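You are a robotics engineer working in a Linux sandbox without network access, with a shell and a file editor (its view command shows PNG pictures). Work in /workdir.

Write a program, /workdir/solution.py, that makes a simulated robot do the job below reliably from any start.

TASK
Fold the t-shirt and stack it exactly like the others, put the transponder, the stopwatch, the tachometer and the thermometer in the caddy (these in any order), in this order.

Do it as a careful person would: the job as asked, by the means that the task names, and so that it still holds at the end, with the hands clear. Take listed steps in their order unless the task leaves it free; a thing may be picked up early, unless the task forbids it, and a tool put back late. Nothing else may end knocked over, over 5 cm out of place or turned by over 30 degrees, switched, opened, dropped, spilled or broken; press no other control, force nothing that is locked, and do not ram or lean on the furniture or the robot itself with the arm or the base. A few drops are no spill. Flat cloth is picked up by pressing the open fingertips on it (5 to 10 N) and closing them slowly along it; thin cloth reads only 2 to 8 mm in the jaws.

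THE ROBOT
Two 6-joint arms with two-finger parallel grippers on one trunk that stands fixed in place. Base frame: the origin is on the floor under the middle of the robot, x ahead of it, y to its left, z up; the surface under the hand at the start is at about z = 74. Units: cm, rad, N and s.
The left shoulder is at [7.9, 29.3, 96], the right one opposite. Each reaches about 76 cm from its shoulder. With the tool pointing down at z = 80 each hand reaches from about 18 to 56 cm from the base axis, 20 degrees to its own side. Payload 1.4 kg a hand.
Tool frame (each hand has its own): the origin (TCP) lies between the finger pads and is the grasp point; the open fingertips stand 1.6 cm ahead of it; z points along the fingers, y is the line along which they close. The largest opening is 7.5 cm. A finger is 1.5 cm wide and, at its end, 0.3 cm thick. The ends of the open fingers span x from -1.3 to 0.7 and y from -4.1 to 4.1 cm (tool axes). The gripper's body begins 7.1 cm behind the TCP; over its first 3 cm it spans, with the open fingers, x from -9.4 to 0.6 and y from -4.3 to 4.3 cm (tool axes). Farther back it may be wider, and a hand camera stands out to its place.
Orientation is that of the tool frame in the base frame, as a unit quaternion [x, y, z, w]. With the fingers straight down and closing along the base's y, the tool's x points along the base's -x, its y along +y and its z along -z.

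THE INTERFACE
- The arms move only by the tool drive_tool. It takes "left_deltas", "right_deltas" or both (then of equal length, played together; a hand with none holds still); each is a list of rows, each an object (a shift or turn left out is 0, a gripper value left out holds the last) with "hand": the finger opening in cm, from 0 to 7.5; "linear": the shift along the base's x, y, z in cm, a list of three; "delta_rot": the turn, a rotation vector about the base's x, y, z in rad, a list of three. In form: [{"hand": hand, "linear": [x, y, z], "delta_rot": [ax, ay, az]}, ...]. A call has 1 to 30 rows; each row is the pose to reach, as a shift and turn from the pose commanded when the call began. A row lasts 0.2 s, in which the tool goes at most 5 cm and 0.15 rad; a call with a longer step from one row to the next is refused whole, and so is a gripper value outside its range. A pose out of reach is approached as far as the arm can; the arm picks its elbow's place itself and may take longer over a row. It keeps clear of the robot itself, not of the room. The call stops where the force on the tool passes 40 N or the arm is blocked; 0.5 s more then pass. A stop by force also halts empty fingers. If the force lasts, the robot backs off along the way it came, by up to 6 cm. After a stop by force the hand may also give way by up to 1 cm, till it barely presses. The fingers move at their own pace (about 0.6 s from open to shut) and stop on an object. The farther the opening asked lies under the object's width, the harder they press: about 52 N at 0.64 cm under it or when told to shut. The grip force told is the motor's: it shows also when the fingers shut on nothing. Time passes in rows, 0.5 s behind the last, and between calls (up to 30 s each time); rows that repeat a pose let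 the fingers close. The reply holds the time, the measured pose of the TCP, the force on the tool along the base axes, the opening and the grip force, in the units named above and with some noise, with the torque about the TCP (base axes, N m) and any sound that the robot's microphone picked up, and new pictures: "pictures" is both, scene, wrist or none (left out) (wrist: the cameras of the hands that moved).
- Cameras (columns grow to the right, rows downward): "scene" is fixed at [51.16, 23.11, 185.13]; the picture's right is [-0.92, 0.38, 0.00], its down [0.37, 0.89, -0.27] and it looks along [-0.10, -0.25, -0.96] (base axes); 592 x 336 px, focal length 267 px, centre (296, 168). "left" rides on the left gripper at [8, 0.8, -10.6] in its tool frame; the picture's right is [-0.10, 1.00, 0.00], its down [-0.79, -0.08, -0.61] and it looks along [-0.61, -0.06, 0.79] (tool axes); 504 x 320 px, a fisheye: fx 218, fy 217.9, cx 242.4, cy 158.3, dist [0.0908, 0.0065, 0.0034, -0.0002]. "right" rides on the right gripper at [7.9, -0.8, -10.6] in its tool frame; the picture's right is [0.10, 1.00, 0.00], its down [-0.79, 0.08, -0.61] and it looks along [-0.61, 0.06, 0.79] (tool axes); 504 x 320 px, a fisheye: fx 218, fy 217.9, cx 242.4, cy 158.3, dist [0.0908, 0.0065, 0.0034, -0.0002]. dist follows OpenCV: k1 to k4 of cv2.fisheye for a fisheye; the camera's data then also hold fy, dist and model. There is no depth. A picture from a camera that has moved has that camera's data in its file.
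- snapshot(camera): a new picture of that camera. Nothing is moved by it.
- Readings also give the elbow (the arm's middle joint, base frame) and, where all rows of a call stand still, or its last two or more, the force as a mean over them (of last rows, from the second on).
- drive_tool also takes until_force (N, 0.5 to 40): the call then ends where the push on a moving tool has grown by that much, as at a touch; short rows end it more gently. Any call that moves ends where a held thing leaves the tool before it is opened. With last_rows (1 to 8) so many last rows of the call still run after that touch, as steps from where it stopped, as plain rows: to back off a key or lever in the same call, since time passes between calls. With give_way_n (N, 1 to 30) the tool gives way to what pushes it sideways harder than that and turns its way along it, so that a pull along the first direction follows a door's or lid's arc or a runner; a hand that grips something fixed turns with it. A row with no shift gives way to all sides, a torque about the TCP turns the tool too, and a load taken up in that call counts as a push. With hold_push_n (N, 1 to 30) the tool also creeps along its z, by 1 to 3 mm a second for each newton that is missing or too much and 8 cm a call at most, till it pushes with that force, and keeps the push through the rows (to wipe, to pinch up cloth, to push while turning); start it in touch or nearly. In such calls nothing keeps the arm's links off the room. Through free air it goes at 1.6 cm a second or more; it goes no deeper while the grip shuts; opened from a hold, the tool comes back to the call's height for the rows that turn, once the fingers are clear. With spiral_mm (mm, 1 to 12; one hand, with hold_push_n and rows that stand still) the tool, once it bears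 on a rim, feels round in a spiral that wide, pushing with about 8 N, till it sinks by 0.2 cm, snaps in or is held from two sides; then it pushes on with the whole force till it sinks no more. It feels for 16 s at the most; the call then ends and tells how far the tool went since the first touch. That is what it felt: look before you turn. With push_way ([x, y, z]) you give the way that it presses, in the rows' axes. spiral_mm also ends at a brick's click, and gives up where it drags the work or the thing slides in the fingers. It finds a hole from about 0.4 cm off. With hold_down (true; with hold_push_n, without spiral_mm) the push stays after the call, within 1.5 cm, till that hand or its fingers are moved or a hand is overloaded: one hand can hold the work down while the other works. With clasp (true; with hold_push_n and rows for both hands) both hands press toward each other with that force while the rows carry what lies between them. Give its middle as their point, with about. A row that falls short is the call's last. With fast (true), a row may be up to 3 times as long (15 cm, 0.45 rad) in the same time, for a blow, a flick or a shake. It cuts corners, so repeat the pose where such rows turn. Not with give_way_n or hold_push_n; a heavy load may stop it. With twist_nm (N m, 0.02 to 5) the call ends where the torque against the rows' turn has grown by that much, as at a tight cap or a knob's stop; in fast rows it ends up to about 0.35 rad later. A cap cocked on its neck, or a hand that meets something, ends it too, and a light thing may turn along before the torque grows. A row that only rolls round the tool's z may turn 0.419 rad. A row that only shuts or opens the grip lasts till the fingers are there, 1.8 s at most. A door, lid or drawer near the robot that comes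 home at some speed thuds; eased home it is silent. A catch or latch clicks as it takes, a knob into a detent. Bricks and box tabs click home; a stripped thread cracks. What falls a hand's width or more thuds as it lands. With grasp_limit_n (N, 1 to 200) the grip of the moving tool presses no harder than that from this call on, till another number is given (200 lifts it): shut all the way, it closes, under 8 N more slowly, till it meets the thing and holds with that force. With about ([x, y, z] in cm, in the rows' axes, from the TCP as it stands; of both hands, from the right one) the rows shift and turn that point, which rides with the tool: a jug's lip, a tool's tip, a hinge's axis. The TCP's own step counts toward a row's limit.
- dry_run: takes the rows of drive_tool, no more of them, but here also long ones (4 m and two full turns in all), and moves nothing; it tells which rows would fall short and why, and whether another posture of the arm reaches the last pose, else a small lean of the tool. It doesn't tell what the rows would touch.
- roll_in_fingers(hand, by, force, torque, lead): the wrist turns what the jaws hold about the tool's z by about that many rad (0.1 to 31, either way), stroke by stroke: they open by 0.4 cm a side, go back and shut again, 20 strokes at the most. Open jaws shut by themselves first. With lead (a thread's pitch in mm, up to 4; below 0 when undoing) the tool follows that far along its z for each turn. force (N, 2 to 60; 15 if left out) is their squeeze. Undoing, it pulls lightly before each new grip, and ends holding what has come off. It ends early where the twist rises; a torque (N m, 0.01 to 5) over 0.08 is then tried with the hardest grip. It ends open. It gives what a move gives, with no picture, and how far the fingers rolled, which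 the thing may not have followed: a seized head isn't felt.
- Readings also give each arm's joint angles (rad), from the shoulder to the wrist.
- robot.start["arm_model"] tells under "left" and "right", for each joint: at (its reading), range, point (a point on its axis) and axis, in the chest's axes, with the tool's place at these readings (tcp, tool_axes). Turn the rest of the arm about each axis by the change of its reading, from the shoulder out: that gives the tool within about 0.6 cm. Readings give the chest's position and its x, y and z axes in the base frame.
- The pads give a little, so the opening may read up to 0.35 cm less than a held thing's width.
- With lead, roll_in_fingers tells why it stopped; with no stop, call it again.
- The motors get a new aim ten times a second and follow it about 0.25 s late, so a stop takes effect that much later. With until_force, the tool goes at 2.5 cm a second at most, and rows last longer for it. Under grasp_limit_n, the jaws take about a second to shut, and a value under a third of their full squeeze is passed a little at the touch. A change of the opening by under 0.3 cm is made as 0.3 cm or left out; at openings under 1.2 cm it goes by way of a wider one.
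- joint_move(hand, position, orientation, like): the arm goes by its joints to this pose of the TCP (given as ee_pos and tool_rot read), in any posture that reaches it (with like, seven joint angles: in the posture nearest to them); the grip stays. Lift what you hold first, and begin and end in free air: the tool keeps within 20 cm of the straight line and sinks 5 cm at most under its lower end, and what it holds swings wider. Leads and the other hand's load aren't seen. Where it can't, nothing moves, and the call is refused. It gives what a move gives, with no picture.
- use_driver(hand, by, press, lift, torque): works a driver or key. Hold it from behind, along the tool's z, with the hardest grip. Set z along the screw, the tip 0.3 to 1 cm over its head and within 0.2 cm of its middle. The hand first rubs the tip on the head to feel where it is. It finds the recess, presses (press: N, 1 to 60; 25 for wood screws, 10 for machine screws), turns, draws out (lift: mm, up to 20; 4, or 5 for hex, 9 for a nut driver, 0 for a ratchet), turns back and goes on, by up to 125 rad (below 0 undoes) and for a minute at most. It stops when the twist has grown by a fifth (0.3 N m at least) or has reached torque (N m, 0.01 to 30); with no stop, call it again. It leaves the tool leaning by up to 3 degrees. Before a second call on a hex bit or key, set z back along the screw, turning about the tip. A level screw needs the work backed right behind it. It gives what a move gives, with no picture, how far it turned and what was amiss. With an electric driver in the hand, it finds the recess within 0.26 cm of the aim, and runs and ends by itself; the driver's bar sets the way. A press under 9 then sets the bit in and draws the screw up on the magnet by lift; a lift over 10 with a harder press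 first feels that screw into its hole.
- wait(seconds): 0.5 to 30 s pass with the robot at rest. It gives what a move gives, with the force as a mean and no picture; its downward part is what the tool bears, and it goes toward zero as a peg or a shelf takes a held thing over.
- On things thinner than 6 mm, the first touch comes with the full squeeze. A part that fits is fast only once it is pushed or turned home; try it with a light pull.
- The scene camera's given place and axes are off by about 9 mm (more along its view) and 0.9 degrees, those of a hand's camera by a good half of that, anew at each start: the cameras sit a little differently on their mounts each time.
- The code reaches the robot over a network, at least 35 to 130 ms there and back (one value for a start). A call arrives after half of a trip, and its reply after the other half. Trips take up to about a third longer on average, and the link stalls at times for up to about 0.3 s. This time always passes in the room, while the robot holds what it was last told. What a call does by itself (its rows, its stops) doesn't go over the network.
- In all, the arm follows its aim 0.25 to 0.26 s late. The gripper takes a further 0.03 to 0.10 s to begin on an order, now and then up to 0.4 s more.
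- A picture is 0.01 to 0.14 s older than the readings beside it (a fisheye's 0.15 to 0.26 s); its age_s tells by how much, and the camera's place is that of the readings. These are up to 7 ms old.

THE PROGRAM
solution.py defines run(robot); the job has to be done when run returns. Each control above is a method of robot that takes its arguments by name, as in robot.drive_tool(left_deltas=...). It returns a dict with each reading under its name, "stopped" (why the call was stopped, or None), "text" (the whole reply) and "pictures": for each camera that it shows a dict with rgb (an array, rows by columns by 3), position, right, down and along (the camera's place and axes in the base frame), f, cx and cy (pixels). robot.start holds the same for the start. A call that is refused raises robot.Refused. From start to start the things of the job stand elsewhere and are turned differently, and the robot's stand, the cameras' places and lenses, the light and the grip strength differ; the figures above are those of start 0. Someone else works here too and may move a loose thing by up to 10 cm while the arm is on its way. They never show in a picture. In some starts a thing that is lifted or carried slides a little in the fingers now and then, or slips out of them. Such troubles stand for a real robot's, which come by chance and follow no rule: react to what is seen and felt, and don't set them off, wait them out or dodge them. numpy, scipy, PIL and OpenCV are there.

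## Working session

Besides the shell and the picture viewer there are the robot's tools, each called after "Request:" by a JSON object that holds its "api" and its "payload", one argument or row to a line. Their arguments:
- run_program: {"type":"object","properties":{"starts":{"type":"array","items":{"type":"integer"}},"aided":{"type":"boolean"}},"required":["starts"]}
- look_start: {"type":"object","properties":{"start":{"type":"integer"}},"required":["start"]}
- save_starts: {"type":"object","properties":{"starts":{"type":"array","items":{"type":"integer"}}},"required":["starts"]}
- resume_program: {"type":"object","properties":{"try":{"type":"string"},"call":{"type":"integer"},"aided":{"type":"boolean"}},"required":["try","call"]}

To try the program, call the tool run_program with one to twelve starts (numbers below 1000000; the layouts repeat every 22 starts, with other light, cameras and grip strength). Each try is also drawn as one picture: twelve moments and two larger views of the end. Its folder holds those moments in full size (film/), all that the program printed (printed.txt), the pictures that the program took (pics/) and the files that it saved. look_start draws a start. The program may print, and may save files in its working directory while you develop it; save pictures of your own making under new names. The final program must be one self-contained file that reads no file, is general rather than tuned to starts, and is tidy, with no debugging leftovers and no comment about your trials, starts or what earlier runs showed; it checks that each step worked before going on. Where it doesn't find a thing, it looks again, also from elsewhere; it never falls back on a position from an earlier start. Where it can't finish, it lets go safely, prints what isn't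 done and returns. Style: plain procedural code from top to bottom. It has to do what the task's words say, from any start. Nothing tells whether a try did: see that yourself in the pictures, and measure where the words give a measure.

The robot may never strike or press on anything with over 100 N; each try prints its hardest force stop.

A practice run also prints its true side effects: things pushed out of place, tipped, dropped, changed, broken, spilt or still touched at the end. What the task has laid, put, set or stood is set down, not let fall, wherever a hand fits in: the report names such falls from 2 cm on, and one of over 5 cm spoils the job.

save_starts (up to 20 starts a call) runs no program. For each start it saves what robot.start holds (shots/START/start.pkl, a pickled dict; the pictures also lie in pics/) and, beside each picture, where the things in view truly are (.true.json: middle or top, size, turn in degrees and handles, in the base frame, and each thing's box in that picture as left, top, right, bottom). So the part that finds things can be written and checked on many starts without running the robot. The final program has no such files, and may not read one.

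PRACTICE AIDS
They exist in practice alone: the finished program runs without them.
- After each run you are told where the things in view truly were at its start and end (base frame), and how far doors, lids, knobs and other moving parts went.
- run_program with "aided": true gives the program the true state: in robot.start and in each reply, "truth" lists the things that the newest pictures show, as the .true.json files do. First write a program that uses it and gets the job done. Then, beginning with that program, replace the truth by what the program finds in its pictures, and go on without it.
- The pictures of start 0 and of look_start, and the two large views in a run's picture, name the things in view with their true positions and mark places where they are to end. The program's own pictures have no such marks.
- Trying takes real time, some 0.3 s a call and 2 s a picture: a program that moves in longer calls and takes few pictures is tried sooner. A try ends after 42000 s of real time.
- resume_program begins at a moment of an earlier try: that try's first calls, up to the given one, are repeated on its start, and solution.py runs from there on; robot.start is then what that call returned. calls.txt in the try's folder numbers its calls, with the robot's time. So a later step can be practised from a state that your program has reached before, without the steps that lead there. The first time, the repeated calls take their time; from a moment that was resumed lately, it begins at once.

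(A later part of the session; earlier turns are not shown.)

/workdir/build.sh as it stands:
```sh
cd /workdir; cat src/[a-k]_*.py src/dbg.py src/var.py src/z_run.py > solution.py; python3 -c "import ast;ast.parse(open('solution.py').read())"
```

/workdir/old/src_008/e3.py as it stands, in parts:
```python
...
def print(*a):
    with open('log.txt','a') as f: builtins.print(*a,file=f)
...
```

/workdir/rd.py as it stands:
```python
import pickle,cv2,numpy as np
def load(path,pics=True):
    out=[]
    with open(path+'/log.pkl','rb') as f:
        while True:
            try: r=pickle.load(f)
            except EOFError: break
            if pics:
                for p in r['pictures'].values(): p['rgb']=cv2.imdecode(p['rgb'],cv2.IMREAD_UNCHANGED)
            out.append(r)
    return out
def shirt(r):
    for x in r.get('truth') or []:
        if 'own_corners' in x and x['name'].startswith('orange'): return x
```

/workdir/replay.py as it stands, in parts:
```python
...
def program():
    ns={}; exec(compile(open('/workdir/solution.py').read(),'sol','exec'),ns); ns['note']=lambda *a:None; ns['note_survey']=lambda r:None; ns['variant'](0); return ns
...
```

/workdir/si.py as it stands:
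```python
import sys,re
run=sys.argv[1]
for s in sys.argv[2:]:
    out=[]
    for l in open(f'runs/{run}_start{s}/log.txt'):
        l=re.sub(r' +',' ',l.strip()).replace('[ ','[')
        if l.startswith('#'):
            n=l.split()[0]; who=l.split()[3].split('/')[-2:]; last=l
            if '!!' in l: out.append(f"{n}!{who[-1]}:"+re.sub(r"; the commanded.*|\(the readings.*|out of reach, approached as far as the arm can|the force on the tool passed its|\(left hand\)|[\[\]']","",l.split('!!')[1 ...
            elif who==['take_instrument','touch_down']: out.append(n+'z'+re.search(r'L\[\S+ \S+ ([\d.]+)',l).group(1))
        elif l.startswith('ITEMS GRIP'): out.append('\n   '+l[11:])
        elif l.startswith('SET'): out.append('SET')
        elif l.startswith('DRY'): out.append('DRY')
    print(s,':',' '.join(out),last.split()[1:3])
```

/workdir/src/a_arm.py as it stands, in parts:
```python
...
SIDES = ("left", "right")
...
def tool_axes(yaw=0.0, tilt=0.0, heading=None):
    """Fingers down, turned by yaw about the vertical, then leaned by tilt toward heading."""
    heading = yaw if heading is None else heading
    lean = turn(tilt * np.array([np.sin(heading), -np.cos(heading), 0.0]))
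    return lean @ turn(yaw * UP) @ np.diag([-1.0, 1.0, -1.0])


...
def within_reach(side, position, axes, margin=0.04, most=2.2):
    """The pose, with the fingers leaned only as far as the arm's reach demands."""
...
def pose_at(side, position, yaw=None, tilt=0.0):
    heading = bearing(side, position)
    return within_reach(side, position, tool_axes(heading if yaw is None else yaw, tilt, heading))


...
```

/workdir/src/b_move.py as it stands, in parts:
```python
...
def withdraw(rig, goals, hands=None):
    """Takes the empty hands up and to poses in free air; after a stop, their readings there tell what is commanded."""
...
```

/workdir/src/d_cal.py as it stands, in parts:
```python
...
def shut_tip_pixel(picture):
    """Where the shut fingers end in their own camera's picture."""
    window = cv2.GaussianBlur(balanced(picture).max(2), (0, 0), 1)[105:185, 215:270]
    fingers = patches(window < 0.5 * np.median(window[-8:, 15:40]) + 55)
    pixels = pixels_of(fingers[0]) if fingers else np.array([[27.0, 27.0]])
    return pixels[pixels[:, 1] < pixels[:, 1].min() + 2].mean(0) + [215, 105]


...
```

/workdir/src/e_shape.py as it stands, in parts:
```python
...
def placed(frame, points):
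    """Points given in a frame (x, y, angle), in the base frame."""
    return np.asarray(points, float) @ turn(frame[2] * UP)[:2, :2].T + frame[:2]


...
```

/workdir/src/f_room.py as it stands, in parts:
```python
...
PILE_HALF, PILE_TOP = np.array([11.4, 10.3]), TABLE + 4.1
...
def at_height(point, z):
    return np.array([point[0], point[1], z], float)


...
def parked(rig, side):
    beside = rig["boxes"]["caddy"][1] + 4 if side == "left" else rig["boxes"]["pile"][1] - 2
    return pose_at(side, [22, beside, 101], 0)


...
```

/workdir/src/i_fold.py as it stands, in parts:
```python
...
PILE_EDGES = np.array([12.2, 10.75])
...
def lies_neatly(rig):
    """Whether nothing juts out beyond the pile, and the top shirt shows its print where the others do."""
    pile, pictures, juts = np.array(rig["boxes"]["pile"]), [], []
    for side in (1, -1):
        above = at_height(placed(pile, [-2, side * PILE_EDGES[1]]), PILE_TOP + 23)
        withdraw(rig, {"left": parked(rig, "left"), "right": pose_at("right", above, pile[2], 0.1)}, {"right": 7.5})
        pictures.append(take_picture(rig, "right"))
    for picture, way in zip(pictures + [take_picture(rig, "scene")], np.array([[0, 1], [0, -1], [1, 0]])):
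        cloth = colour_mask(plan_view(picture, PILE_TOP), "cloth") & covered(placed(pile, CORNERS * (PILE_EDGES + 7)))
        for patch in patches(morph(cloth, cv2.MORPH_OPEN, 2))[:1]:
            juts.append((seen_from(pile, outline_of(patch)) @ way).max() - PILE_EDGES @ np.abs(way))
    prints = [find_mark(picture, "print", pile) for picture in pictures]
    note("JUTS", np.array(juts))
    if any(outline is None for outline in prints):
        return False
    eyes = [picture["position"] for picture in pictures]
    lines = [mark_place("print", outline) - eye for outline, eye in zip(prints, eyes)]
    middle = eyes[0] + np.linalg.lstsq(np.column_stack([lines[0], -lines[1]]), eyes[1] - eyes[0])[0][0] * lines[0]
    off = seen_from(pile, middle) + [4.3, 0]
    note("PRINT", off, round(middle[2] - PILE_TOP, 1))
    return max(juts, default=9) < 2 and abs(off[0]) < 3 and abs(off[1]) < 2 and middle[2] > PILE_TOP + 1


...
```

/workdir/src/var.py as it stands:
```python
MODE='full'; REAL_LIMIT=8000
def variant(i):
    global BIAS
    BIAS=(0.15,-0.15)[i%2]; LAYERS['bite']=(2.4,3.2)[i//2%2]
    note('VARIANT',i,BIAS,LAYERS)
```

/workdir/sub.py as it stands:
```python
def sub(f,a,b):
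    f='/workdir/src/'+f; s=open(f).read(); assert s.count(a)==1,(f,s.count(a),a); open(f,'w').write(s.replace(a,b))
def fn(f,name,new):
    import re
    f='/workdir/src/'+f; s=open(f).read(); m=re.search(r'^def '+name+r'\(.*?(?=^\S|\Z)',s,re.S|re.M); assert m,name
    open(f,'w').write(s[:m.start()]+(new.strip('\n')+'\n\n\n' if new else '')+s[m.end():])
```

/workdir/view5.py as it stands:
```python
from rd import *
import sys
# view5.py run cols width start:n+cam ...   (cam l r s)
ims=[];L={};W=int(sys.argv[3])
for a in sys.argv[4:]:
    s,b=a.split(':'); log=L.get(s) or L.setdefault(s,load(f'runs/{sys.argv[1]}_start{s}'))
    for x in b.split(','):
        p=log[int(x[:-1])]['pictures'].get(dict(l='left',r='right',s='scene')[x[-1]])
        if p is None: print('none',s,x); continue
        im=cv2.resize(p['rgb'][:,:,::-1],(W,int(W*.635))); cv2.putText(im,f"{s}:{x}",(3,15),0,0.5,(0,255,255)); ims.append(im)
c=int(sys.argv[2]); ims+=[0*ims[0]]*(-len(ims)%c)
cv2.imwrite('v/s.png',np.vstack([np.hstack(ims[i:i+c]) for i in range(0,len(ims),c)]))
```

```bash
cd /workdir && cat src/k_items.py; python si.py 018 10 16 18 21 | cut -c1-1500
```

```text
# ---------------------------------------------------------------- the instruments

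HALF_SIZE = {"tachometer": (3.2, 1.7), "transponder": (1.7, 1.3), "thermometer": (3.3, 1.4), "stopwatch": (2.6, 2.4)}
SLOTS = {"transponder": (3.6, -4.1), "thermometer": (3.2, 2.0), "stopwatch": (-2.6, -3.9), "tachometer": (-3.2, 3.2)}
CARRY_HEIGHT = 4.6


def locate_instruments(rig, picture):
    """Updates the boxes of the instruments that the picture shows whole, and gives their names."""
    outlines = {name: find_mark(picture, name) for name in SLOTS}
    outlines = {name: outline for name, outline in outlines.items() if outline is not None}
    for name, outline in outlines.items():
        _, _, angle, length, width, top = box_round(outline, TABLE + 2)
        if name == "stopwatch":
            display = morph(covered(outline), cv2.MORPH_ERODE, 3) & ~colour_mask(plan_view(picture, TABLE + 1), name)
            for patch in patches(display, 20)[:1]:
                angle, width, length = box_round(PLAN[patch], top)[2:5]
        rig["boxes"][name] = (*hull_centre(outline), angle + np.pi / 2 * (width > length), *HALF_SIZE[name], top)
    return set(outlines)


def look_at_instruments(rig):
    """Finds the instruments and the caddy from above, or else with the left hand's camera. Gives the names seen."""
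    overview(rig)
    picture = take_picture(rig, "scene")
    rig["boxes"]["caddy"] = caddy = find_caddy(picture) or rig["boxes"]["caddy"]
    seen = locate_instruments(rig, picture)
    for x, y, z in ((caddy[0] - 4, -3, 22), (38, -6, 24), (50, -9, 20), (46, 3, 18), (40, -30, 26)):
        if len(seen) < len(SLOTS):
            drive(rig, *free_way(rig, {"left": pose_at("left", [x, caddy[1] + y, TABLE + z])}, {"left": 7.5}, 2))
            seen |= locate_instruments(rig, take_picture(rig, "left"))
    note_items(rig, seen)
    return seen


def boxes_beside(rig, name):
    """All that an instrument and the fingers on it have to keep clear of, with the caddy as its four walls."""
    caddy = np.array(rig["boxes"]["caddy"])
    walls = [(*placed(caddy, 7.8 * level(angle)[:2]), caddy[2] + angle, 0.2, 8, CADDY_TOP)
             for angle in np.pi / 2 * np.arange(4)]
    return [box for other, box in rig["boxes"].items() if other not in (name, "caddy")] + walls


def hand_corners(pose, gap):
    """The two fingertips and the corners of the gripper's body at this opening."""
    half = [(-0.3, gap / 2 + 0.35, 1.6), (0, gap / 2 + 2.7, -6.4), (-8, gap / 2 + 2.7, -6.4), (-9.4, 4.3, -7.1),
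            (-9.4, 4.3, -10.1)]
    return pose[0] + np.array([(x, sign * y, z) for x, y, z in half for sign in (1, -1)]) @ pose[1].T


def plan_grip(rig, name):
    """How to grip an instrument: the fingertips' point, the tool's axes, their tilt aside, and the opening; or None."""
    box, others, best = rig["boxes"][name], boxes_beside(rig, name), (np.inf, None)
    for tilt, spare, quarter, skew, lean in itertools.product((0, 0.17, -0.17, 0.3, -0.3), (2.6, 1.5), range(4),
                                                              0.18 * np.arange(-4, 5), 0.12 * np.arange(-2, 7)):
        width = 2 * box[4 - quarter % 2]
        gap = min(width / np.cos(skew) + abs(skew) + spare, 7.5)
        cost = ((1 if name == "stopwatch" else 4) * skew ** 2 + 2 * (lean - 0.05) ** 2 - 2 * min(lean, 0) + 18 * tilt ** 2
                + 0.1 * width + 2 * max(width - 4.8, 0) + 0.6 * (2.6 - spare))
        axes = tool_axes(box[2] + quarter * np.pi / 2 + skew, lean) @ turn([tilt, 0, 0])
        point = at_height(box, TOUCH_LEVEL + abs(tilt) * width / 2) + 1.5 * axes[2, 1] * axes[:, 1] * [1, 1, 0]
        pose = tip_pose(point, axes)
        q, margin = joints_for("left", *pose)
        if margin > 0.1 and cost < best[0]:
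            corners = np.vstack([hand_corners(pose, gap), hand_corners(pose, width)[:2]])
            cost += (0.03 * q[5] ** 2 + 3 * max(0.75 - q[2], 0) + failed_before(rig, pose)
                     + 3 * (np.maximum(1.2 - box_gaps(others, corners), 0) ** 2).sum()
                     + 9 * max(0.6 - box_gaps([rig["boxes"]["bound"]], corners).min(), 0)
                     + 2 * (np.maximum(0.8 - room_gaps(others, arm_balls("left", pose)), 0) ** 2).sum())
            best = min(best, (cost, (point, axes, tilt, gap)), key=lambda option: option[0])
    return best[1]


def left_at(rig, point, axes, height=0.0, force=0.0):
    return {"left": aimed(rig, "left", within_reach("left", *tip_pose(point + height * UP, axes)), force)}


def touch_down(rig, point, axes):
    """Lowers the left fingertips lightly onto the point from just above it. False if they meet something else."""
    point = point + np.clip(point - true_tip(rig, "left"), -1, 1) * [0.6, 0.6, 0]
    return (drive(rig, stage(left_at(rig, point, axes, 0.2), step=0.9), stage(left_at(rig, point, axes, 0, 2), hold=1))
            and true_tip(rig, "left")[2] < point[2] + 1)


def open_and_rise(rig, gap):
    point, axes = true_tip(rig, "left"), rig["aim"]["left"][1]
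    drive(rig, stage(hands={"left": min(gap, 7.5)}, hold=1), stage(shifted(rig, ["left"], 4.5 * UP), step=1.5),
          stage(left_at(rig, point + max(30 - point[0], 0) * level(0), axes, 14)), grasp_limit_n=200)


def take_instrument(rig, name):
    """The left hand looks closely at an instrument, grips it and lifts it. Gives axes that hold it level, or None."""
    seen = False
    for distance in (9, 13, 9):
        plan = plan_grip(rig, name)
        if plan is None:
            return None
        point, axes, _, gap = plan
        above = point - distance * axes[:, 2]
        above[1] -= max(2.5 - box_gaps([rig["boxes"]["bound"]], hand_corners(tip_pose(above, axes), 7.5)).min(), 0)
        drive(rig, *free_way(rig, left_at(rig, above, axes), {"left": 7.5}))
        seen = name in locate_instruments(rig, take_picture(rig, "left"))
        if seen and np.linalg.norm(point[:2] - rig["boxes"][name][:2]) < 2.5:
            break
    point, axes, tilt, gap = plan_grip(rig, name) or plan
    note_items(rig, [name], "GRIP", seen, axes[:, 2].round(2).tolist(), round(wrapped(yaw_of(axes) - rig["boxes"][name][2]), 2), tilt)
    if not seen and not failed_before(rig, tip_pose(point, axes)):
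        rig["failed grips"].append(tip_pose(point, axes))
        return None
    if (drive(rig, stage(hands={"left": gap}), stage(left_at(rig, point, axes, 4), step=2, hold=1))
            and touch_down(rig, point, axes) and drive(rig, stage(hands={"left": 0}, hold=1), grasp_limit_n=30)
            and 1.2 < opening(rig, "left") < gap - 0.7
            and drive(rig, stage(left_at(rig, at_height(point, TOUCH_LEVEL), axes, CARRY_HEIGHT), step=1.7))):
        return axes @ turn([-tilt, 0, 0])
    rig["failed grips"].append(tip_pose(point, axes))
    open_and_rise(rig, gap)
    return None


def set_down(rig, axes, point, yaw):
    """Carries the instrument low to this point and lowers it there, or just beside it. False if there is no room."""
    start, caddy = at_height(true_tip(rig, "left"), TOUCH_LEVEL), rig["boxes"]["caddy"]
    aside = np.minimum(start, [np.inf, start[1] + box_gaps([rig["boxes"]["bound"]], [start])[0] - 11, np.inf])
    inward, height = unit(at_height(caddy, point[2]) - point), CARRY_HEIGHT + 0.7 * (box_gaps([caddy], [start, point]).min() < 0)
    stages = [stage(left_at(rig, place, axes, height), step=2) for place in (start, aside)]
    axes = turn((yaw - yaw_of(axes)) * UP) @ axes
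    if box_gaps([caddy], [point])[0] < 0 < box_gaps([caddy], [start])[0]:
        gate = at_height(placed(np.array(caddy), [CADDY_HALF[0] + 4, 0]), CADDY_TOP + 3.3)
        stages.append(stage(left_at(rig, gate, axes), step=2.5))
    for place in point + np.outer([0, 1, -0.8], inward):
        if (drive(rig, *stages, stage(left_at(rig, place, axes, height), step=2.5, hold=1))
                and touch_down(rig, place, axes) or opening(rig, "left") < 1.2):
            note("SET", point, true_tip(rig, "left"))
            return True
        stages = []
    return False


def set_aside(rig, name, axes):
    spot = free_spot(rig, name)[0]
    set_down(rig, axes, at_height(spot, TOUCH_LEVEL), spot[2])
    open_and_rise(rig, opening(rig, "left") + 2)


def room_round(rig, name, frames):
    """The gaps that an instrument in each of these frames, with the fingers beside it, leaves to all else."""
    (length, width), others = HALF_SIZE[name], boxes_beside(rig, name)
    points = np.vstack([rim(CORNERS * [length + 0.5, width])[0], CORNERS * [0.8, width + 1.2]])
    return np.array([box_gaps(others, np.insert(placed(frame, points), 2, TABLE - 9, axis=1)).min() for frame in frames])


def free_spot(rig, name):
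    """The place for an instrument, within easy reach and out of the shirt's way, with most room round it; and that room."""
    frames = np.array([[x, y, bearing("left", (x, y))] for x in np.arange(rig["boxes"]["caddy"][0] + 12, 63)
                       for y in rig["middle"] + np.arange(31, 56)])
    gaps = np.minimum(room_round(rig, name, frames) - 0.5, box_gaps([rig["boxes"]["bound"]], frames) - 6.5)
    best = np.argmax(np.minimum(gaps, 2.5) - 0.02 * np.linalg.norm(frames[:, :2] - rig["boxes"][name][:2], axis=1)
                     - 0.15 * np.maximum(np.linalg.norm(frames[:, :2] - ARM_BASE["left"][:2], axis=1) - 50, 0))
    return frames[best], gaps[best]


def free_slot(rig, name):
    """The place in the caddy, near the instrument's own, where it lies clear of the walls and the others."""
    caddy, places = np.array(rig["boxes"]["caddy"]), np.mgrid[-4.8:5:0.4, -4.8:3.7:0.4].reshape(2, -1).T
    gaps = room_round(rig, name, np.insert(placed(caddy, places), 2, caddy[2] + np.pi / 2, axis=1))
    return placed(caddy, places[np.argmax(np.minimum(gaps, 0.9) - 0.15 * np.linalg.norm(places - SLOTS[name], axis=1))])


def make_room(rig):
    """Moves aside the instruments that lie where the shirt will be spread."""
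    for _ in range(5):
        seen = look_at_instruments(rig)
        edges = {name: placed(np.array(rig["boxes"][name]), CORNERS * HALF_SIZE[name])[:, 1].min() for name in seen}
        names = [name for name in seen if edges[name] < rig["middle"] + 28 and free_spot(rig, name)[1] > 0.5]
        if not names:
            return
        name = min(names, key=edges.get)
        axes = take_instrument(rig, name)
        if axes is not None:
            set_aside(rig, name, axes)


def overhang(rig, name):
    """How far an instrument reaches out over the caddy's floor; below 0 it lies inside."""
    ends = placed(np.array(rig["boxes"][name]), CORNERS * [HALF_SIZE[name][0] + 0.7 * (name == "thermometer"), 0.5])
    return np.abs(seen_from(np.array(rig["boxes"]["caddy"]), ends)).max() - CADDY_HALF[0]


def fill_caddy(rig):
    """Puts the instruments in the caddy; one that is gripped at a slant is first set down nearer and gripped anew."""
    tries, drifts, last = dict.fromkeys(SLOTS, 0), [np.zeros(2)], {}
    while True:
        seen = look_at_instruments(rig)
        drifts += [rig["boxes"][name][:2] - place[:2] for name, place in last.items()
                   if name in seen and np.linalg.norm(rig["boxes"][name][:2] - place[:2]) < 2.5] * 2
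        outside = [name for name in SLOTS if name not in seen or overhang(rig, name) > 0.15 * tries[name] - 0.15]
        names, last = [name for name in outside if name in seen and tries[name] < 7], {}
        if not names:
            break
        name = min(names, key=tries.get)
        tries[name] += 1
        axes, caddy = take_instrument(rig, name), np.array(rig["boxes"]["caddy"])
        if axes is None:
            continue
        slot = at_height(free_slot(rig, name) - np.mean(drifts, 0), TOUCH_LEVEL + 0.4)
        if -0.38 < axes[2, 0] < 0.05 and set_down(rig, axes, slot, caddy[2] + np.pi / 2):
            last = {name: true_tip(rig, "left")}
            open_and_rise(rig, opening(rig, "left") + 1.4)
        else:
            set_aside(rig, name, axes)
    if outside:
        raise GivenUp("not in the caddy: " + ", ".join(outside))


10 : 
   True [0.0, 0.0, -1.0] -3.14 0 the[51.9 36.6]e[-0.2 0.7]a-2t0 #31z75.9 SET 
   True [0.0, 0.0, -1.0] -3.14 0 tra[42.7 41.1]e[-0.4 0.4]a-4t0 #44z76. SET #106!glide: right hand : row 7 (row 7: the arm would meet the other arm; short by 2.3 cm and 0.017 rad) DRY DRY 
   True [0.21, 0.1, -0.97] 0.0 0 tra[51.3 53. ]e[-0.4 0.9]a-1t0 #118z76.1 SET 
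   True [0.11, 0.04, -0.99] 0.0 0 the[51.6 45.1]e[-0.6 0.5]a-1t0 #131z75.8 
   True [0.0, 0.0, -1.0] 0.0 0 sto[43.2 51.3]e[-0.8 0.6]a-1t0 #140z75.8 SET 
   True [0.64, -0.22, -0.74] -2.85 -0.17 tac[67.3 47.9]e[0.9 0.4]a2t0 #152z76.9 SET #157!open_and_rise: "left hand : row 1 (row 1: the arm cant take that pose from this posture; short by 0.0 cm and 0.052 rad)" 
   True [0.22, 0.09, -0.97] 0.0 0 the[52.4 55. ]e[-0.5 0.9]a-2t0 #166z76.1 SET 
   True [0.35, 0.03, -0.94] -0.18 0 tac[53.2 45.2]e[0.1 0.6]a-2t0 #178z76.2 #181!set_down: stopped in row 4 : the held thing left the tool SET 
   True [0.1, 0.07, -0.99] 0.0 0 tac[51.8 45.4]e[-0.2 0.6]a-1t0 #190z76.2 SET ['t=467.4', 'real=7330']
16 : 
   True [0.0, 0.0, -1.0] 0.0 0 the[52. 33.3]e[-0.1 -0.1]a-3t0 #31z75.7 SET #74!glide: stopped in row 5 : the held thing left the tool 
   True [0.0, 0.0, -1.0] -3.14 0 tra[44.9 36.1]e[0.3 -0.2]a3t0 #113z75.9 SET 
   True [0.12, 0.03, -0.99] 0.0 0 the[52.6 40.8]e[0. -0.]a-1t0 #125z75.8 SET 
   True [0.3, 0.35, -0.89] 0.0 0 sto[62.6 38. ]e[0.1 -0. ]a2t0 #138z75.7 SET 
   True [0.0, 0.0, -1.0] -2.96 0 tac[43.1 50.5]e[0.3 -0.1]a0t0 #150z77.5 
   True [0.12, 0.01, -0.99] 0.0 0 sto[55.2 37.9]e[0.2 0.1]a0t0 #158z75.9 SET 
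   True [0.0, 0.0, -1.0] -3.14 0 tac[42.3 45.2]e[0.3 -0.2]a-1t0 #170z75.9 SET ['t=428.9', 'real=7338']
18 : 
   True [0.29, 0.36, -0.89] -0.18 0 the[63.2 33. ]e[0.9 0.9]a-1t0 #31z75.8 SET 
   True [0.0, 0.0, -1.0] 0.0 0 tra[45.8 36.8]e[0.1 0.6]a-2t0 #43z75.7 SET #87!pinch: "stopped in row 23 (right hand): the arm was blocked (arm near the robots body) DRY 
   True [0.0, 0.0, -1.0] 0.0 0 tra[44.8 39.7]e[0.4 0.4]a-1t0 #122z75.7 SET 
   True [0.12, 0.03, -0.99] 0.0 0 the[53.2 42.5]e[0.9 0.5]a-1t0 #135z75.7 SET 
   True [-0.09, 0.34, -0.94] 0.0 0 sto[46.5 51.5]e[0.1 0.8]a-2t0 #147z75.8 SET 
   True [0.4, 0.4, -0.83] 0.0 0 tac[64.5 41.7]e[0.8 0.6]a-0t0 #159z75.9 SET 
   True [0.12, 0.02, -0.99] 0.0 0 tac[54.5 39.6]e[0.5 0.4]a-3t0 #171z75.8 SET ['t=435.8', 'real=7073']
21 : 
   True [0.55, 0.13, -0.83] 0.0 0 the[67. 23.8]e[-1.3 0.7]a-2t0 #32z74.9 
   True [0.56, -0.05, -0.83] -0.18 0 the[66.9 24.8]e[-1.5 0.6]a-3t0 #45z75. 
   True [0.61, -0.25, -0.75] 2.78 0 the[67.2 25.3]e[-1.3 0.6]a-1t0 #55z74.5 
   True [0.45, -0.48, -0.75] -3.14 0 the[67.8 23.3]e[-0.9 1.1]a-2t0 #67z74.8 #70!withdraw: stopped in row 11 : the arm was blocked 
   True [0.43, -0.4, -0.81] -2.86 -0.17 the[66.8 20.2]e[-0.9 0.9]a-0t0 #80z75.5 
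   True [0.0, 0.0, -1.0] -3.14 0 tra[47.6 26.4]e[-0.3 0.4]a3t0 #151z75.8 SET 
   True [0.47, -0.31, -0.83] 3.14 0 the[67. 19.9]e[-1.5 1.5]a-1t0 #164z75. #167!withdraw: stopped in row 10 : the arm was blocked 
   True [0.24, 0.01, -0.97] -0.54 0 sto[55.2 41.8]e[-0.9 -0.7]a-8t0 #174z76. 
   True [0.0, 0.0, -1.0] -3.14 0 tac[49.8 33.9]e[-0.3 0. ]a-1t0 #183z76.1 SET 
   True [0.56, -0.08, -0.83] -2.78 0 the[66.2 19.1]e[-2.3 0.9]a0t0 #195z75.2 
   True [0.44, 0.13, -0.89] 0.0 0 sto[57.3 41.5]e[-0.5 -0. ]a-0t0 #205z75.6 
   True [0.49, -0.27, -0.83] -3.14 0 the[66.7 19.7]e[-1.8 1.5]a0t0 #214z75.1 
   True [0.24, 0.01, -0.97] -0.18 0 sto[58.3 41.8]e[-0.5 -0. ]a1t0 #224z75.7 SET 
   True [0.56, -0.07, -0.83] -2.78 0 the[67.3 19. ]e[-1.2 1. ]a-1t0 #236z75. 
   True [0.69, -0.07, -0.72] -2.94 -0.3 the[67.9 18.9]e[-1.1 1.2]a-0t0 #245z75.2 
   True [0.52, -0.41, -0.75] -3.14 0 the[68.7 19.2]e[-1. 1.3]a-2t0 #255z75.1 
   True [0.65, 0.12, -0.75] -2.6 0 the[67.7 18.3]e[-2.1 1. ]a1t0 #265z74.8 ['t=597.6', 'real=7440']
```

```bash
cd /workdir && export OMP_NUM_THREADS=1 && python - <<'E'
from sub import *
sub('i_fold.py','''        above = at_height(placed(pile, [-2, side * PILE_EDGES[1]]), PILE_TOP + 23)
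        withdraw(rig, {"left": parked(rig, "left"), "right": pose_at("right", above, pile[2], 0.1)}, {"right": 7.5})
''','''        above = within_reach("right", at_height(placed(pile, [-2.5, 0.8 + side * PILE_EDGES[1]]), PILE_TOP + 16),
                             tool_axes(pile[2], -0.25))
        withdraw(rig, {"left": parked(rig, "left"), "right": above}, {"right": 7.5})
''')
E
cat src/d_cal.py; grep -n "" runs/018_start21/log.txt | sed -n '18,72p' | cut -c1-190
```

```text
# ---------------------------------------------------------------- finding things and calibrating the cameras

MARK_HEIGHT = {"transponder": 0.9, "stopwatch": 0.9, "tachometer": 1.0, "thermometer": 0.9, "print": 4.0}
MARK_AREA = {"transponder": (5, 30), "stopwatch": (9, 45), "tachometer": (9, 50), "thermometer": (7, 45),
             "print": (35, 110)}
SHUT_TIP = np.array([0.6, 0.0, 1.6])


def on_table(point):
    return 14 < point[0] < 86 and -58 < point[1] < 70


def find_mark(picture, name, near=None, reach=14.0):
    """The outline, in the base frame, of an instrument or of the pile's print if it shows whole, else None."""
    rgb = balanced(picture)
    if name == "print":
        cloth = colour_mask(rgb, "cloth")
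        mask = ndimage.binary_fill_holes(cloth) & ~cloth & (rgb.min(2) > 70)
    else:
        mask = morph(colour_mask(rgb, name), cv2.MORPH_CLOSE, max(150 / (picture["position"][2] - TABLE), 2))
    hidden = np.zeros(mask.shape, bool)
    if "dist" in picture:
        dark = patches(morph(cv2.blur(rgb, (3, 3)).max(2) < 62, cv2.MORPH_OPEN, 2), 500)
        hidden = morph(sum((patch for patch in dark if patch[-40:].any()), hidden), cv2.MORPH_DILATE, 4)
        hidden[:118] = False
    hidden[:2] = hidden[-2:] = hidden[:, :2] = hidden[:, -2:] = True
    background = np.any([np.ptp(rgb, axis=2) < 10 + 0.2 * rgb.max(2)]
                        + [colour_mask(rgb, other) for other in INSTRUMENTS if other != name], axis=0)
    for patch in patches(mask, 15):
        outline = on_level(picture, pixels_of(patch), TABLE + MARK_HEIGHT[name])[:, :2].astype(np.float32)
        centre, area = hull_centre(outline), cv2.contourArea(cv2.convexHull(outline))
        around = morph(patch, cv2.MORPH_DILATE, 5) & ~morph(patch, cv2.MORPH_DILATE, 3)
        alone = name == "print" or background[around].mean() > 0.7
        if (MARK_AREA[name][0] < area < MARK_AREA[name][1] and on_table(centre) and alone and not hidden[patch].any()
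                and (near is None or np.linalg.norm(centre - near[:2]) < reach)):
            return cv2.convexHull(outline)[:, 0]
    return None


def mark_place(name, outline):
    return np.append(hull_centre(outline), TABLE + MARK_HEIGHT[name])


def shut_tip_pixel(picture):
    """Where the shut fingers end in their own camera's picture."""
    window = cv2.GaussianBlur(balanced(picture).max(2), (0, 0), 1)[105:185, 215:270]
    fingers = patches(window < 0.5 * np.median(window[-8:, 15:40]) + 55)
    pixels = pixels_of(fingers[0]) if fingers else np.array([[27.0, 27.0]])
    return pixels[pixels[:, 1] < pixels[:, 1].min() + 2].mean(0) + [215, 105]


def true_tool(picture, fix):
    return tool_at(picture["side"], picture["joints"] + fix[:6])


def corrected(picture, fix):
    """The picture with its camera where the calibration puts it."""
    if "side" not in picture:
        return moved_camera(picture, fix)
    (read, read_axes), (position, axes) = picture["tool"], true_tool(picture, fix)
    camera = axes @ turn(fix[9:12]) @ read_axes.T @ camera_axes(picture)
    return dict(picture, position=position + axes @ ((picture["position"] - read) @ read_axes + fix[6:9]),
                right=camera[:, 0], down=camera[:, 1], along=camera[:, 2])


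def calibrate(pictures, marks):
    """Errors of the scene camera's place and of each arm's joints and camera that make all pictures agree."""
    names, sightings = list(marks), []
    for picture in pictures:
        seen = {name: find_mark(picture, name, marks[name]) for name in names}
        seen = {names.index(name): mark_place(name, outline) for name, outline in seen.items() if outline is not None}
        if seen:
            sightings.append((picture, list(seen), project(picture, list(seen.values()))))
    own = {s: [picture for picture in pictures if picture.get("side") == s] for s in SIDES}
    tips = {s: np.median([shut_tip_pixel(picture) for picture in own[s]], 0) for s in SIDES}
    places = np.array([marks[name] for name in names])

    def split(x):
        return {"scene": x[:6], "left": x[6:18], "right": x[18:30]}

    def misfit(x):
        fixes, points = split(x), places + np.pad(x[30:].reshape(-1, 2), ((0, 0), (0, 1)))
        parts = [x[:3] / 0.7, x[3:6] / 0.01]
        for picture, which, pixels in sightings:
            error = project(corrected(picture, fixes[picture.get("side", "scene")]), points[which]) - pixels
            parts.append(error.ravel() / (1.5 if "side" in picture else 0.5))
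        for s in SIDES:
            position, axes = true_tool(own[s][0], fixes[s])
            parts += [(project(corrected(own[s][0], fixes[s]), position + axes @ SHUT_TIP) - tips[s]) / 1.5,
                      fixes[s] / np.repeat([0.02, 0.05, 0.3, 0.006], 3)]
            parts += [(true_tool(picture, fixes[s])[0] - picture["tool"][0]) / 0.4 for picture in own[s]]
        return np.concatenate(parts)

    x = np.zeros(30 + 2 * len(names))
    for loss, scale in (("soft_l1", 1), ("cauchy", 2)):
        x = optimize.least_squares(misfit, x, loss=loss, f_scale=scale, x_scale="jac", max_nfev=20).x
    return split(x)


def settle(rig, side):
    """Waits till the soft arm has stopped swinging."""
    for _ in range(6):
        position, axes = measured(rig, side)
        rig["reply"] = rig["robot"].wait(seconds=0.5)
        now = measured(rig, side)
        if np.linalg.norm(now[0] - position) < 0.1 and np.linalg.norm(turn_between(axes, now[1])) < 0.006:
            return


def raw_picture(rig, camera):
    if camera == "scene":
        return rig["robot"].snapshot(camera=camera)["pictures"][camera]
    settle(rig, camera)
    picture, tool = rig["robot"].snapshot(camera=camera)["pictures"][camera], measured(rig, camera)
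    return dict(picture, side=camera, tool=tool, joints=joints_for(camera, *tool)[0])


def take_picture(rig, camera):
    return corrected(raw_picture(rig, camera), rig["fixes"][camera])

18:#17 t=None real=51 survey 
19:#18 t=18.3 real=54 survey/settle 
20:#19 t=None real=55 survey 
21:#20 t=22.5 real=65 survey L[36.9 27.4 98. ] F[ 2 -1  1] g0.0/43 R[ 37.2 -22.2  98.9] F[2 1 1] g0.0/44 
22:#21 t=23.6 real=68 survey/settle 
23:#22 t=None real=69 survey 
24:#23 t=24.8 real=72 survey/settle 
25:#24 t=None real=73 survey 
26:BOX bound [ 50.   70.1   0.   60.   20.  200. ] None
27:BOX transponder [47.6 26.7  0.3  1.2  1.4 76. ] ('err', array([-0.4,  0.9]), 7.7)
28:BOX stopwatch [55.6 43.6  0.3  2.3  2.2 76. ] ('err', array([-0.5,  1.1]), -23.7)
29:BOX tachometer [49.6 35.   0.2  1.5  3.1 76. ] ('err', array([-0.5,  1.1]), 0.4)
30:BOX thermometer [68.4 24.1  0.3  2.9  1.2 76. ] ('err', array([0.1, 1. ]), -0.4)
31:BOX pile [ 30.1 -39.4   0.   11.4  10.3  78.1] ('err', array([-0.6,  0.9]), -2.2)
32:BOX caddy [27.6 33.1 -0.   8.   8.  77.5] ('err', array([-0.6,  1.4]), -0.2)
33:BOX basket [ 63.2 -42.    1.3  12.6  16.   84.5] None
34:#25 t=33.9 real=108 make_room/look_at_instruments/overview/withdraw L[ 21.1  14.  102.8] F[-1  0 -2] g0.0/44 R[ 21.1 -13.9 103. ] F[2 1 0] g0.0/44 
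35:#26 t=None real=109 make_room/look_at_instruments 
36:ITEMS sto[55.7 43.6]e[-0.4  1.1]a3t0 tac[49.7 35. ]e[-0.4  1.1]a0t0 the[68.4 24.1]e[0.1 1. ]a-0t0 tra[47.6 26.8]e[-0.4  1. ]a8t0 cad[27.6 33. ]e[-0.6  1.3]a-0t0
37:#27 t=37.7 real=119 make_room/take_instrument L[61.8 23.1 83.1] F[-8  0  0] g7.5/0 
38:#28 t=38.8 real=121 make_room/take_instrument/settle 
39:#29 t=40.0 real=124 make_room/take_instrument/settle 
40:#30 t=None real=126 make_room/take_instrument 
41:ITEMS GRIP True [0.55, 0.13, -0.83] 0.0 0 the[67.  23.8]e[-1.3  0.7]a-2t0
42:#31 t=42.7 real=132 make_room/take_instrument L[66.4 23.2 80.6] F[ 5 -1  2] g5.4/0 
43:#32 t=44.9 real=137 make_room/take_instrument/touch_down L[64.8 23.6 74.9] F[-1  0  1] g5.4/0 
44:#33 t=48.5 real=148 make_room/take_instrument L[64.7 23.8 74.5] F[-6  1  2] g1.18/30 
45:#34 t=51.0 real=155 make_room/take_instrument/open_and_rise L[64.7 23.6 88.1] F[ 6 -1  0] g5.42/0 
46:#35 t=53.9 real=163 make_room/look_at_instruments/overview/withdraw L[ 21.1  13.7 102.6] F[-2  4 -3] g0.0/45 R[ 21.1 -13.9 103. ] F[1 1 0] g0.0/44 
47:#36 t=None real=164 make_room/look_at_instruments 
48:#37 t=56.4 real=170 make_room/look_at_instruments L[23.4 30.  96.3] F[1 0 1] g7.5/0 
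49:#38 t=57.5 real=173 make_room/look_at_instruments/settle 
50:#39 t=None real=174 make_room/look_at_instruments 
51:ITEMS sto[55.8 43.7]e[-0.3  1.2]a3t0 tac[49.3 34.1]e[-0.8  0.2]a-1t0 the[67.5 24.3]e[-0.9  0.1]a1t0 tra[47.2 25.9]e[-0.8  0.1]a88t0 cad[27.6 33. ]e[-0.6  1.3]a-0t0
52:#40 t=61.0 real=184 make_room/take_instrument L[61.1 25.4 83.1] F[-7  1 -1] g7.5/0 
53:#41 t=62.1 real=187 make_room/take_instrument/settle 
54:#42 t=63.2 real=189 make_room/take_instrument/settle 
55:#43 t=None real=191 make_room/take_instrument 
56:ITEMS GRIP True [0.56, -0.05, -0.83] -0.18 0 the[66.9 24.8]e[-1.5  0.6]a-3t0
57:#44 t=66.0 real=199 make_room/take_instrument L[66.1 25.  80.5] F[ 0 -1  0] g5.6/0 
58:#45 t=68.2 real=205 make_room/take_instrument/touch_down L[65.1 24.8 75. ] F[1 0 0] g5.6/0 
59:#46 t=71.6 real=216 make_room/take_instrument L[64.8 24.8 74.5] F[0 0 0] g1.2/29 
60:#47 t=74.3 real=225 make_room/take_instrument/open_and_rise L[63.9 24.9 87.6] F[ 7 -1  1] g5.6/0 
61:#48 t=77.1 real=234 make_room/look_at_instruments/overview/withdraw L[ 20.6  14.2 102.2] F[ 1  0 -1] g0.0/42 R[ 21.1 -13.9 103. ] F[0 1 2] g0.0/45 
62:#49 t=None real=235 make_room/look_at_instruments 
63:ITEMS sto[55.7 43.6]e[-0.4  1.1]a3t0 tac[49.6 35. ]e[-0.5  1.1]a0t0 the[68.6 25.7]e[0.1 1. ]a0t0 tra[47.6 26.8]e[-0.4  1. ]a8t0 cad[27.6 33. ]e[-0.6  1.3]a0t0
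64:#50 t=81.0 real=246 make_room/take_instrument L[62.2 25.4 83.3] F[-3  1  0] g7.44/0 
65:#51 t=82.2 real=248 make_room/take_instrument/settle 
66:#52 t=83.3 real=251 make_room/take_instrument/settle 
67:#53 t=None real=253 make_room/take_instrument 
68:ITEMS GRIP True [0.61, -0.25, -0.75] 2.78 0 the[67.2 25.3]e[-1.3  0.6]a-1t0
69:#54 t=86.5 real=261 make_room/take_instrument L[65.9 25.4 80. ] F[ 6  0 -1] g5.96/0 
70:#55 t=88.7 real=267 make_room/take_instrument/touch_down L[65.3 25.5 74.5] F[-1  0  1] g5.96/0 
71:#56 t=92.0 real=275 make_room/take_instrument L[65.2 25.6 74.3] F[-3  0  1] g0.0/45 
72:#57 t=94.8 real=282 make_room/take_instrument/open_and_rise L[65.2 25.6 87.6] F[-7 -1 -2] g5.92/0 
```

```bash
cd /workdir && export OMP_NUM_THREADS=1 && sh build.sh && python view5.py 018 3 504 21:30l,43l,53l,172l,203l,222l && python - <<'E'
from replay import *
np.set_printoptions(precision=3,suppress=True,linewidth=200)
L=load('runs/018_start21'); r=[x for x in L if 'rig' in x][0]
print(r['rig']['fixes'])
for x in L:
    if x['n'] in (26,30,31,32,33,34,36,43,49,53,59):
        print(x['n'],[(t['centre'],t['size'],t['yaw']) for t in x.get('truth') or [] if t['name']=='thermometer'],x.get('left_joint angles'))
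E
grep -n "" runs/018_start21/log.txt | grep -E "#(17[0-8]|20[3-8]|6[6-9]|7[0-2]) " | cut -c1-190
```

```text
{'scene': array([ 0.144,  0.027, -1.109,  0.026, -0.006, -0.002]), 'left': array([-0.   ,  0.   , -0.002, -0.011,  0.013, -0.027,  1.423,  0.285,  0.142, -0.002, -0.082, -0.002]), 'right': array([ 0.004, -0.025,  0.025, -0.038, -0.027,  0.064,  0.132, -0.222,  0.171,  0.004, -0.002,  0.001])}
26 [([68.3, 23.1, 74.9], [2.8, 6.4, 1.8], 106.0)] None
30 [([68.3, 23.1, 74.9], [2.8, 6.4, 1.8], 106.0)] None
31 [([68.3, 23.1, 74.9], [2.8, 6.4, 1.8], 106.0)] [0.145, 1.182, 0.0, 0.745, 0.648, 1.766, 0.286]
32 [([68.3, 23.1, 74.9], [2.8, 6.4, 1.8], 106.0)] [0.14, 1.208, 0.0, 0.909, 0.497, 1.761, 0.288]
33 [([68.4, 24.2, 74.9], [2.8, 6.4, 1.8], 98.0)] [0.138, 1.215, 0.0, 0.911, 0.497, 1.761, 0.288]
34 [([68.4, 24.2, 74.9], [2.8, 6.4, 1.8], 98.0)] [0.14, 1.183, 0.0, 0.422, 1.03, 1.752, 0.264]
36 [([68.4, 24.2, 74.9], [2.8, 6.4, 1.8], 98.0)] None
43 [([68.4, 24.2, 74.9], [2.8, 6.4, 1.8], 98.0)] None
49 [([68.5, 24.7, 74.9], [2.8, 6.4, 1.8], 90.0)] None
53 [([68.5, 24.7, 74.9], [2.8, 6.4, 1.8], 90.0)] None
59 [([68.7, 22.2, 74.9], [2.8, 6.4, 1.8], 45.0)] None
83:#66 t=108.9 real=323 make_room/take_instrument L[66.7 23.9 79.1] F[ 8  0 -1] g5.4/0 
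84:#67 t=111.0 real=328 make_room/take_instrument/touch_down L[66.4 24.  74.8] F[-3  0  0] g5.4/0 
85:#68 t=114.2 real=337 make_room/take_instrument L[66.3 24.  74.5] F[0 0 1] g0.0/32 
86:#69 t=116.9 real=344 make_room/take_instrument/open_and_rise L[65.9 24.1 87.1] F[-5  0  0] g5.38/0 
87:#70 t=120.4 real=353 make_room/look_at_instruments/overview/withdraw L[ 21.4  13.7 102.3] F[-1  2 -3] g0.0/40 R[ 21.1 -13.9 103. ] F[0 0 0] g0.0/44  !! ['stopped in row 11 (left hand): th
88:#71 t=121.3 real=356 make_room/look_at_instruments/overview/withdraw L[ 21.   14.1 103.4] F[-2  2 -3] g0.0/41 R[ 21.1 -13.9 103. ] F[0 1 1] g0.0/44 
89:#72 t=None real=357 make_room/look_at_instruments 
239:#170 t=389.1 real=7017 fill_caddy/take_instrument L[52.7 37.9 83.5] F[-6 -1  0] g7.44/0 
240:#171 t=390.2 real=7019 fill_caddy/take_instrument/settle 
241:#172 t=None real=7020 fill_caddy/take_instrument 
243:#173 t=394.4 real=7028 fill_caddy/take_instrument L[55.  41.6 80.4] F[6 0 0] g7.44/0 
244:#174 t=396.5 real=7033 fill_caddy/take_instrument/touch_down L[54.5 41.5 76. ] F[0 0 0] g7.44/0 
245:#175 t=400.2 real=7043 fill_caddy/take_instrument L[54.5 41.5 75.9] F[0 0 1] g0.0/45 
246:#176 t=403.9 real=7050 fill_caddy/take_instrument/open_and_rise L[54.2 41.3 89.1] F[-4 -1 -3] g7.48/0 
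247:#177 t=406.6 real=7056 fill_caddy/look_at_instruments/overview/withdraw L[ 21.5  14.4 103.1] F[ 0  1 -2] g0.0/45 R[ 21. -14. 103.] F[ 0 -1  0] g0.0/40 
248:#178 t=None real=7057 fill_caddy/look_at_instruments 
279:#203 t=None real=7177 fill_caddy/take_instrument 
281:#204 t=461.6 real=7181 fill_caddy/take_instrument L[56.6 41.2 80. ] F[3 0 0] g7.48/0 
282:#205 t=463.7 real=7185 fill_caddy/take_instrument/touch_down L[55.6 40.9 75.6] F[2 0 0] g7.48/0 
283:#206 t=467.5 real=7192 fill_caddy/take_instrument L[55.7 40.9 75.5] F[ 1  0 -1] g0.0/44 
284:#207 t=470.2 real=7198 fill_caddy/take_instrument/open_and_rise L[55.7 41.  89.3] F[-4  0 -1] g7.42/0 
285:#208 t=472.9 real=7203 fill_caddy/look_at_instruments/overview/withdraw L[ 20.9  13.8 103.6] F[-2  2 -3] g0.0/44 R[ 21.  -13.9 103. ] F[1 0 0] g0.0/40 
```

View /workdir/v/s.png

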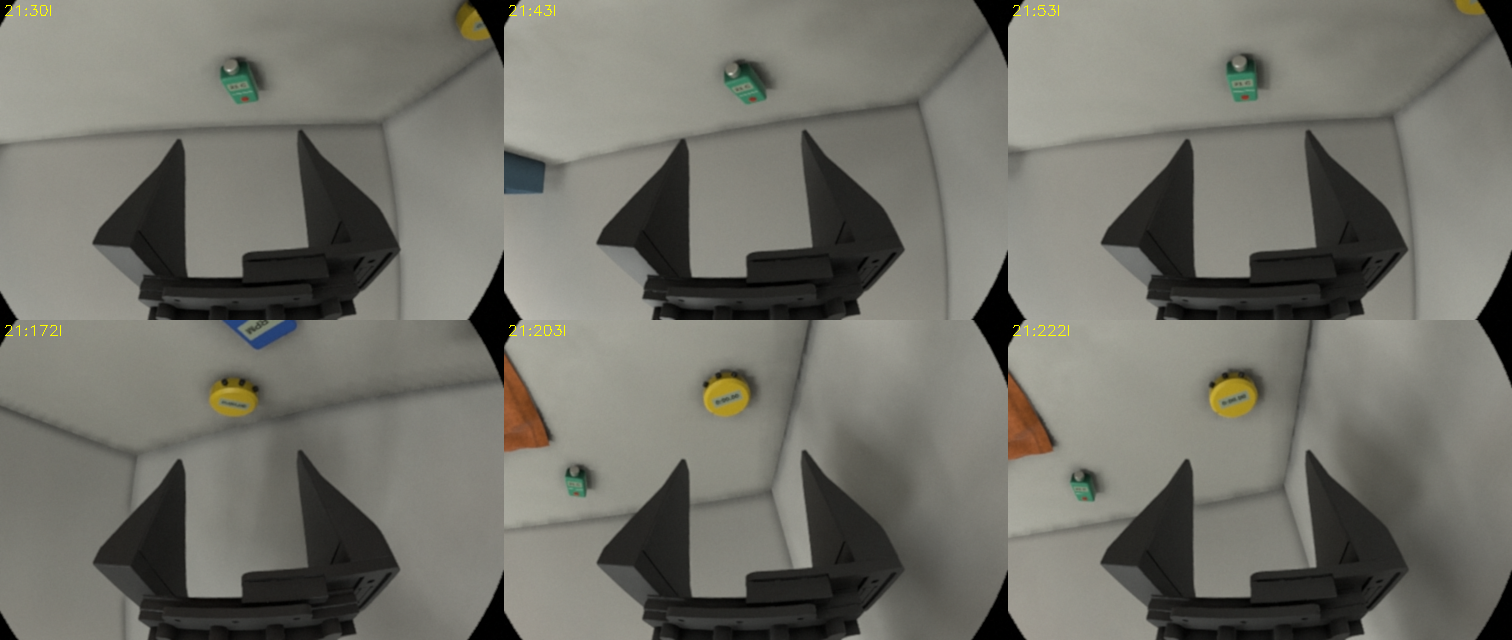

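```bash
cd /workdir && export OMP_NUM_THREADS=1 && cat replay.py && cat > n10.py <<'E'
from replay import *
import glob
ns=program(); globals().update({k:v for k,v in ns.items() if not k.startswith('__')})
np.set_printoptions(precision=3,suppress=True,linewidth=200)
def head(d):
    L=[]
    with open(d+'/log.pkl','rb') as f:
        while len(L)<45:
            try: r=pickle.load(f)
            except EOFError: break
            for c,p in r['pictures'].items(): p['rgb']=cv2.imdecode(p['rgb'],1)
            L.append(r)
    return L
if __name__=='__main__':
  for d in sorted(glob.glob('runs/01[78]_*')):
    L=head(d); r=[x for x in L if 'rig' in x]
    print(d[5:],*[np.array([shut_tip_pixel(x['pictures'][s]) for x in L if x['who']=='survey' and s in x['pictures']]).round().astype(int).tolist() for s in SIDES],r and [r[0]['rig']['fixes'][s][[3,6,10]] for s in SIDES])
E
python n10.py | sed 's/array//g'
```

```text
# replays a log's replies to the program (pictures and readings), for checking perception offline
import sys; sys.path.insert(0,'/workdir')
from rd import *
class End(Exception): pass
class Replay:
    Refused=End
    def __init__(s,L): s.L=L; s.i=0; s.start=L[0]
    def nxt(s,**k):
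        s.i+=1
        if s.i>=len(s.L): raise End
        return s.L[s.i]
    drive_tool=snapshot=wait=nxt
    def dry_run(s,**k): return dict(text='every row')
def program():
    ns={}; exec(compile(open('/workdir/solution.py').read(),'sol','exec'),ns); ns['note']=lambda *a:None; ns['note_survey']=lambda r:None; ns['variant'](0); return ns
def new_rig(ns,robot):
    rig={"robot": robot, "reply": robot.start, "boxes": {"plate": ns['ROBOT_PLATE'],"bound":(0,300,0,1,1,0)}, "shut on cloth": set(),"failed grips":[],"fixes": {"scene": np.zeros(6), "left": np.zeros(12), "right": np.zeros(12)}}
    rig['aim']={s:ns['measured'](rig,s) for s in ns['SIDES']}; return rig
def surveyed(ns,L):
    rig=new_rig(ns,Replay(L)); pics=[]; rp=ns['raw_picture']
    ns['raw_picture']=lambda r,c:(pics.append(rp(r,c)),pics[-1])[1]
    try: ns['survey'](rig)
    except (End,ns['GivenUp']) as e: print('ended',e)
    ns['raw_picture']=rp; return rig,pics
017_start0 [[238, 134], [238, 134], [238, 134], [238, 134]] [[226, 145], [237, 146], [237, 146], [237, 146]] [([-0.005,  0.115, -0.011]), ([-0.003,  0.769, -0.   ])]
017_start1 [[242, 132], [242, 132], [242, 132], [242, 132]] [[239, 135], [238, 135], [239, 135], [239, 135]] [([ 0.005,  0.001, -0.002]), ([0.027, 0.026, 0.003])]
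017_start10 [[241, 136], [241, 136], [234, 129], [241, 135]] [[232, 139], [232, 140], [232, 139], [232, 139]] [([ 0.02 , -0.138,  0.008]), ([0.012, 0.219, 0.004])]
017_start11 [[242, 131], [239, 106], [242, 132], [242, 132]] [[248, 141], [248, 141], [248, 141], [242, 137]] [([ 0.003, -0.191, -0.005]), ([-0.   ,  0.301, -0.002])]
017_start2 [[243, 136], [243, 136], [243, 136], [243, 136]] [[239, 133], [238, 134], [238, 133], [238, 133]] [([-0.004,  0.204, -0.004]), ([ 0.014, -0.06 ,  0.001])]
017_start3 [[245, 144], [229, 144], [245, 144], [244, 144]] [[239, 138], [239, 138], [239, 139], [239, 139]] [([0.004, 0.607, 0.001]), ([0.043, 0.207, 0.005])]
017_start4 [[240, 124], [240, 123], [240, 124], [240, 123]] [[249, 133], [249, 134], [249, 133], [249, 134]] [([ 0.006, -0.631, -0.004]), ([ 0.007, -0.118, -0.001])]
017_start5 [[245, 134], [226, 109], [245, 134], [245, 134]] [[230, 138], [235, 139], [235, 139], [235, 139]] [([-0.003,  0.039, -0.008]), ([-0.026,  0.242, -0.004])]
017_start6 [[241, 134], [241, 134], [241, 134], [241, 133]] [[240, 138], [241, 139], [241, 139], [241, 139]] [([ 0.001,  2.223, -0.131]), ([-0.009,  0.322, -0.001])]
017_start7 [[241, 138], [240, 138], [241, 138], [240, 138]] [[240, 139], [240, 140], [240, 140], [240, 140]] [([0.008, 0.183, 0.001]), ([0.028, 0.248, 0.002])]
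017_start8 [[241, 139], [245, 133], [241, 139], [241, 139]] [[245, 140], [245, 140], [244, 140], [245, 140]] [([-0.019,  1.3  , -0.06 ]), ([0.026, 0.278, 0.003])]
017_start9 [[239, 136], [238, 137], [240, 135], [238, 137]] [[247, 135], [247, 135], [247, 135], [247, 135]] [([ 0.013,  0.247, -0.001]), ([-0.   , -0.082, -0.003])]
018_start10 [[241, 136], [241, 136], [222, 126], [241, 136]] [[232, 139], [232, 140], [232, 140], [232, 139]] [([ 0.02 , -0.121,  0.009]), ([0.012, 0.242, 0.004])]
018_start11 [[241, 131], [238, 106], [242, 132], [242, 132]] [[248, 141], [248, 141], [248, 141], [242, 138]] [([ 0.003, -0.198, -0.005]), ([-0.   ,  0.313, -0.002])]
018_start12 [[252, 135], [251, 135], [252, 135], [251, 134]] [[232, 139], [232, 140], [232, 140], [232, 140]] [([-0.01 ,  0.153, -0.005]), ([0.042, 0.218, 0.012])]
018_start13 [[242, 126], [242, 126], [242, 126], [242, 123]] [[246, 137], [246, 138], [246, 138], [245, 138]] [([-0.007, -0.455, -0.006]), ([0.037, 0.116, 0.006])]
018_start14 [[240, 144], [240, 143], [240, 143], [240, 143]] [[227, 134], [240, 134], [216, 115], [240, 135]] [([-0.003,  0.391, -0.003]), ([-0.009,  0.137, -0.002])]
018_start15 [[238, 132], [240, 136], [245, 132], [240, 136]] [[241, 140], [241, 140], [241, 140], [241, 141]] [([-0.015,  0.645, -0.028]), ([0.006, 0.276, 0.   ])]
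018_start16 [[248, 135], [248, 135], [248, 135], [248, 135]] [[243, 135], [243, 135], [243, 135], [243, 135]] [([-0.004,  0.26 , -0.006]), ([ 0.035, -0.111,  0.002])]
018_start17 [[236, 137], [236, 136], [236, 136], [236, 136]] [[244, 143], [244, 144], [244, 144], [244, 144]] [([ 0.024, -0.086,  0.006]), ([ 0.001,  0.505, -0.   ])]
018_start18 [[238, 137], [234, 137], [238, 137], [238, 137]] [[234, 135], [234, 136], [234, 136], [235, 136]] [([ 0.008,  0.219, -0.005]), ([-0.001,  0.035, -0.002])]
018_start19 [[240, 133], [227, 133], [240, 132], [239, 133]] [[236, 133], [236, 133], [236, 133], [236, 133]] [([ 0.003, -0.005, -0.   ]), ([ 0.01 , -0.042,  0.   ])]
018_start20 [[253, 128], [253, 129], [254, 127], [253, 128]] [[243, 138], [243, 139], [243, 139], [243, 139]] [([-0.008,  0.359, -0.048]), ([-0.013,  0.204, -0.   ])]
018_start21 [[238, 136], [238, 136], [238, 136], [238, 136]] [[248, 137], [248, 138], [247, 137], [248, 137]] [([-0.011,  1.423, -0.082]), ([-0.038,  0.132, -0.002])]
```

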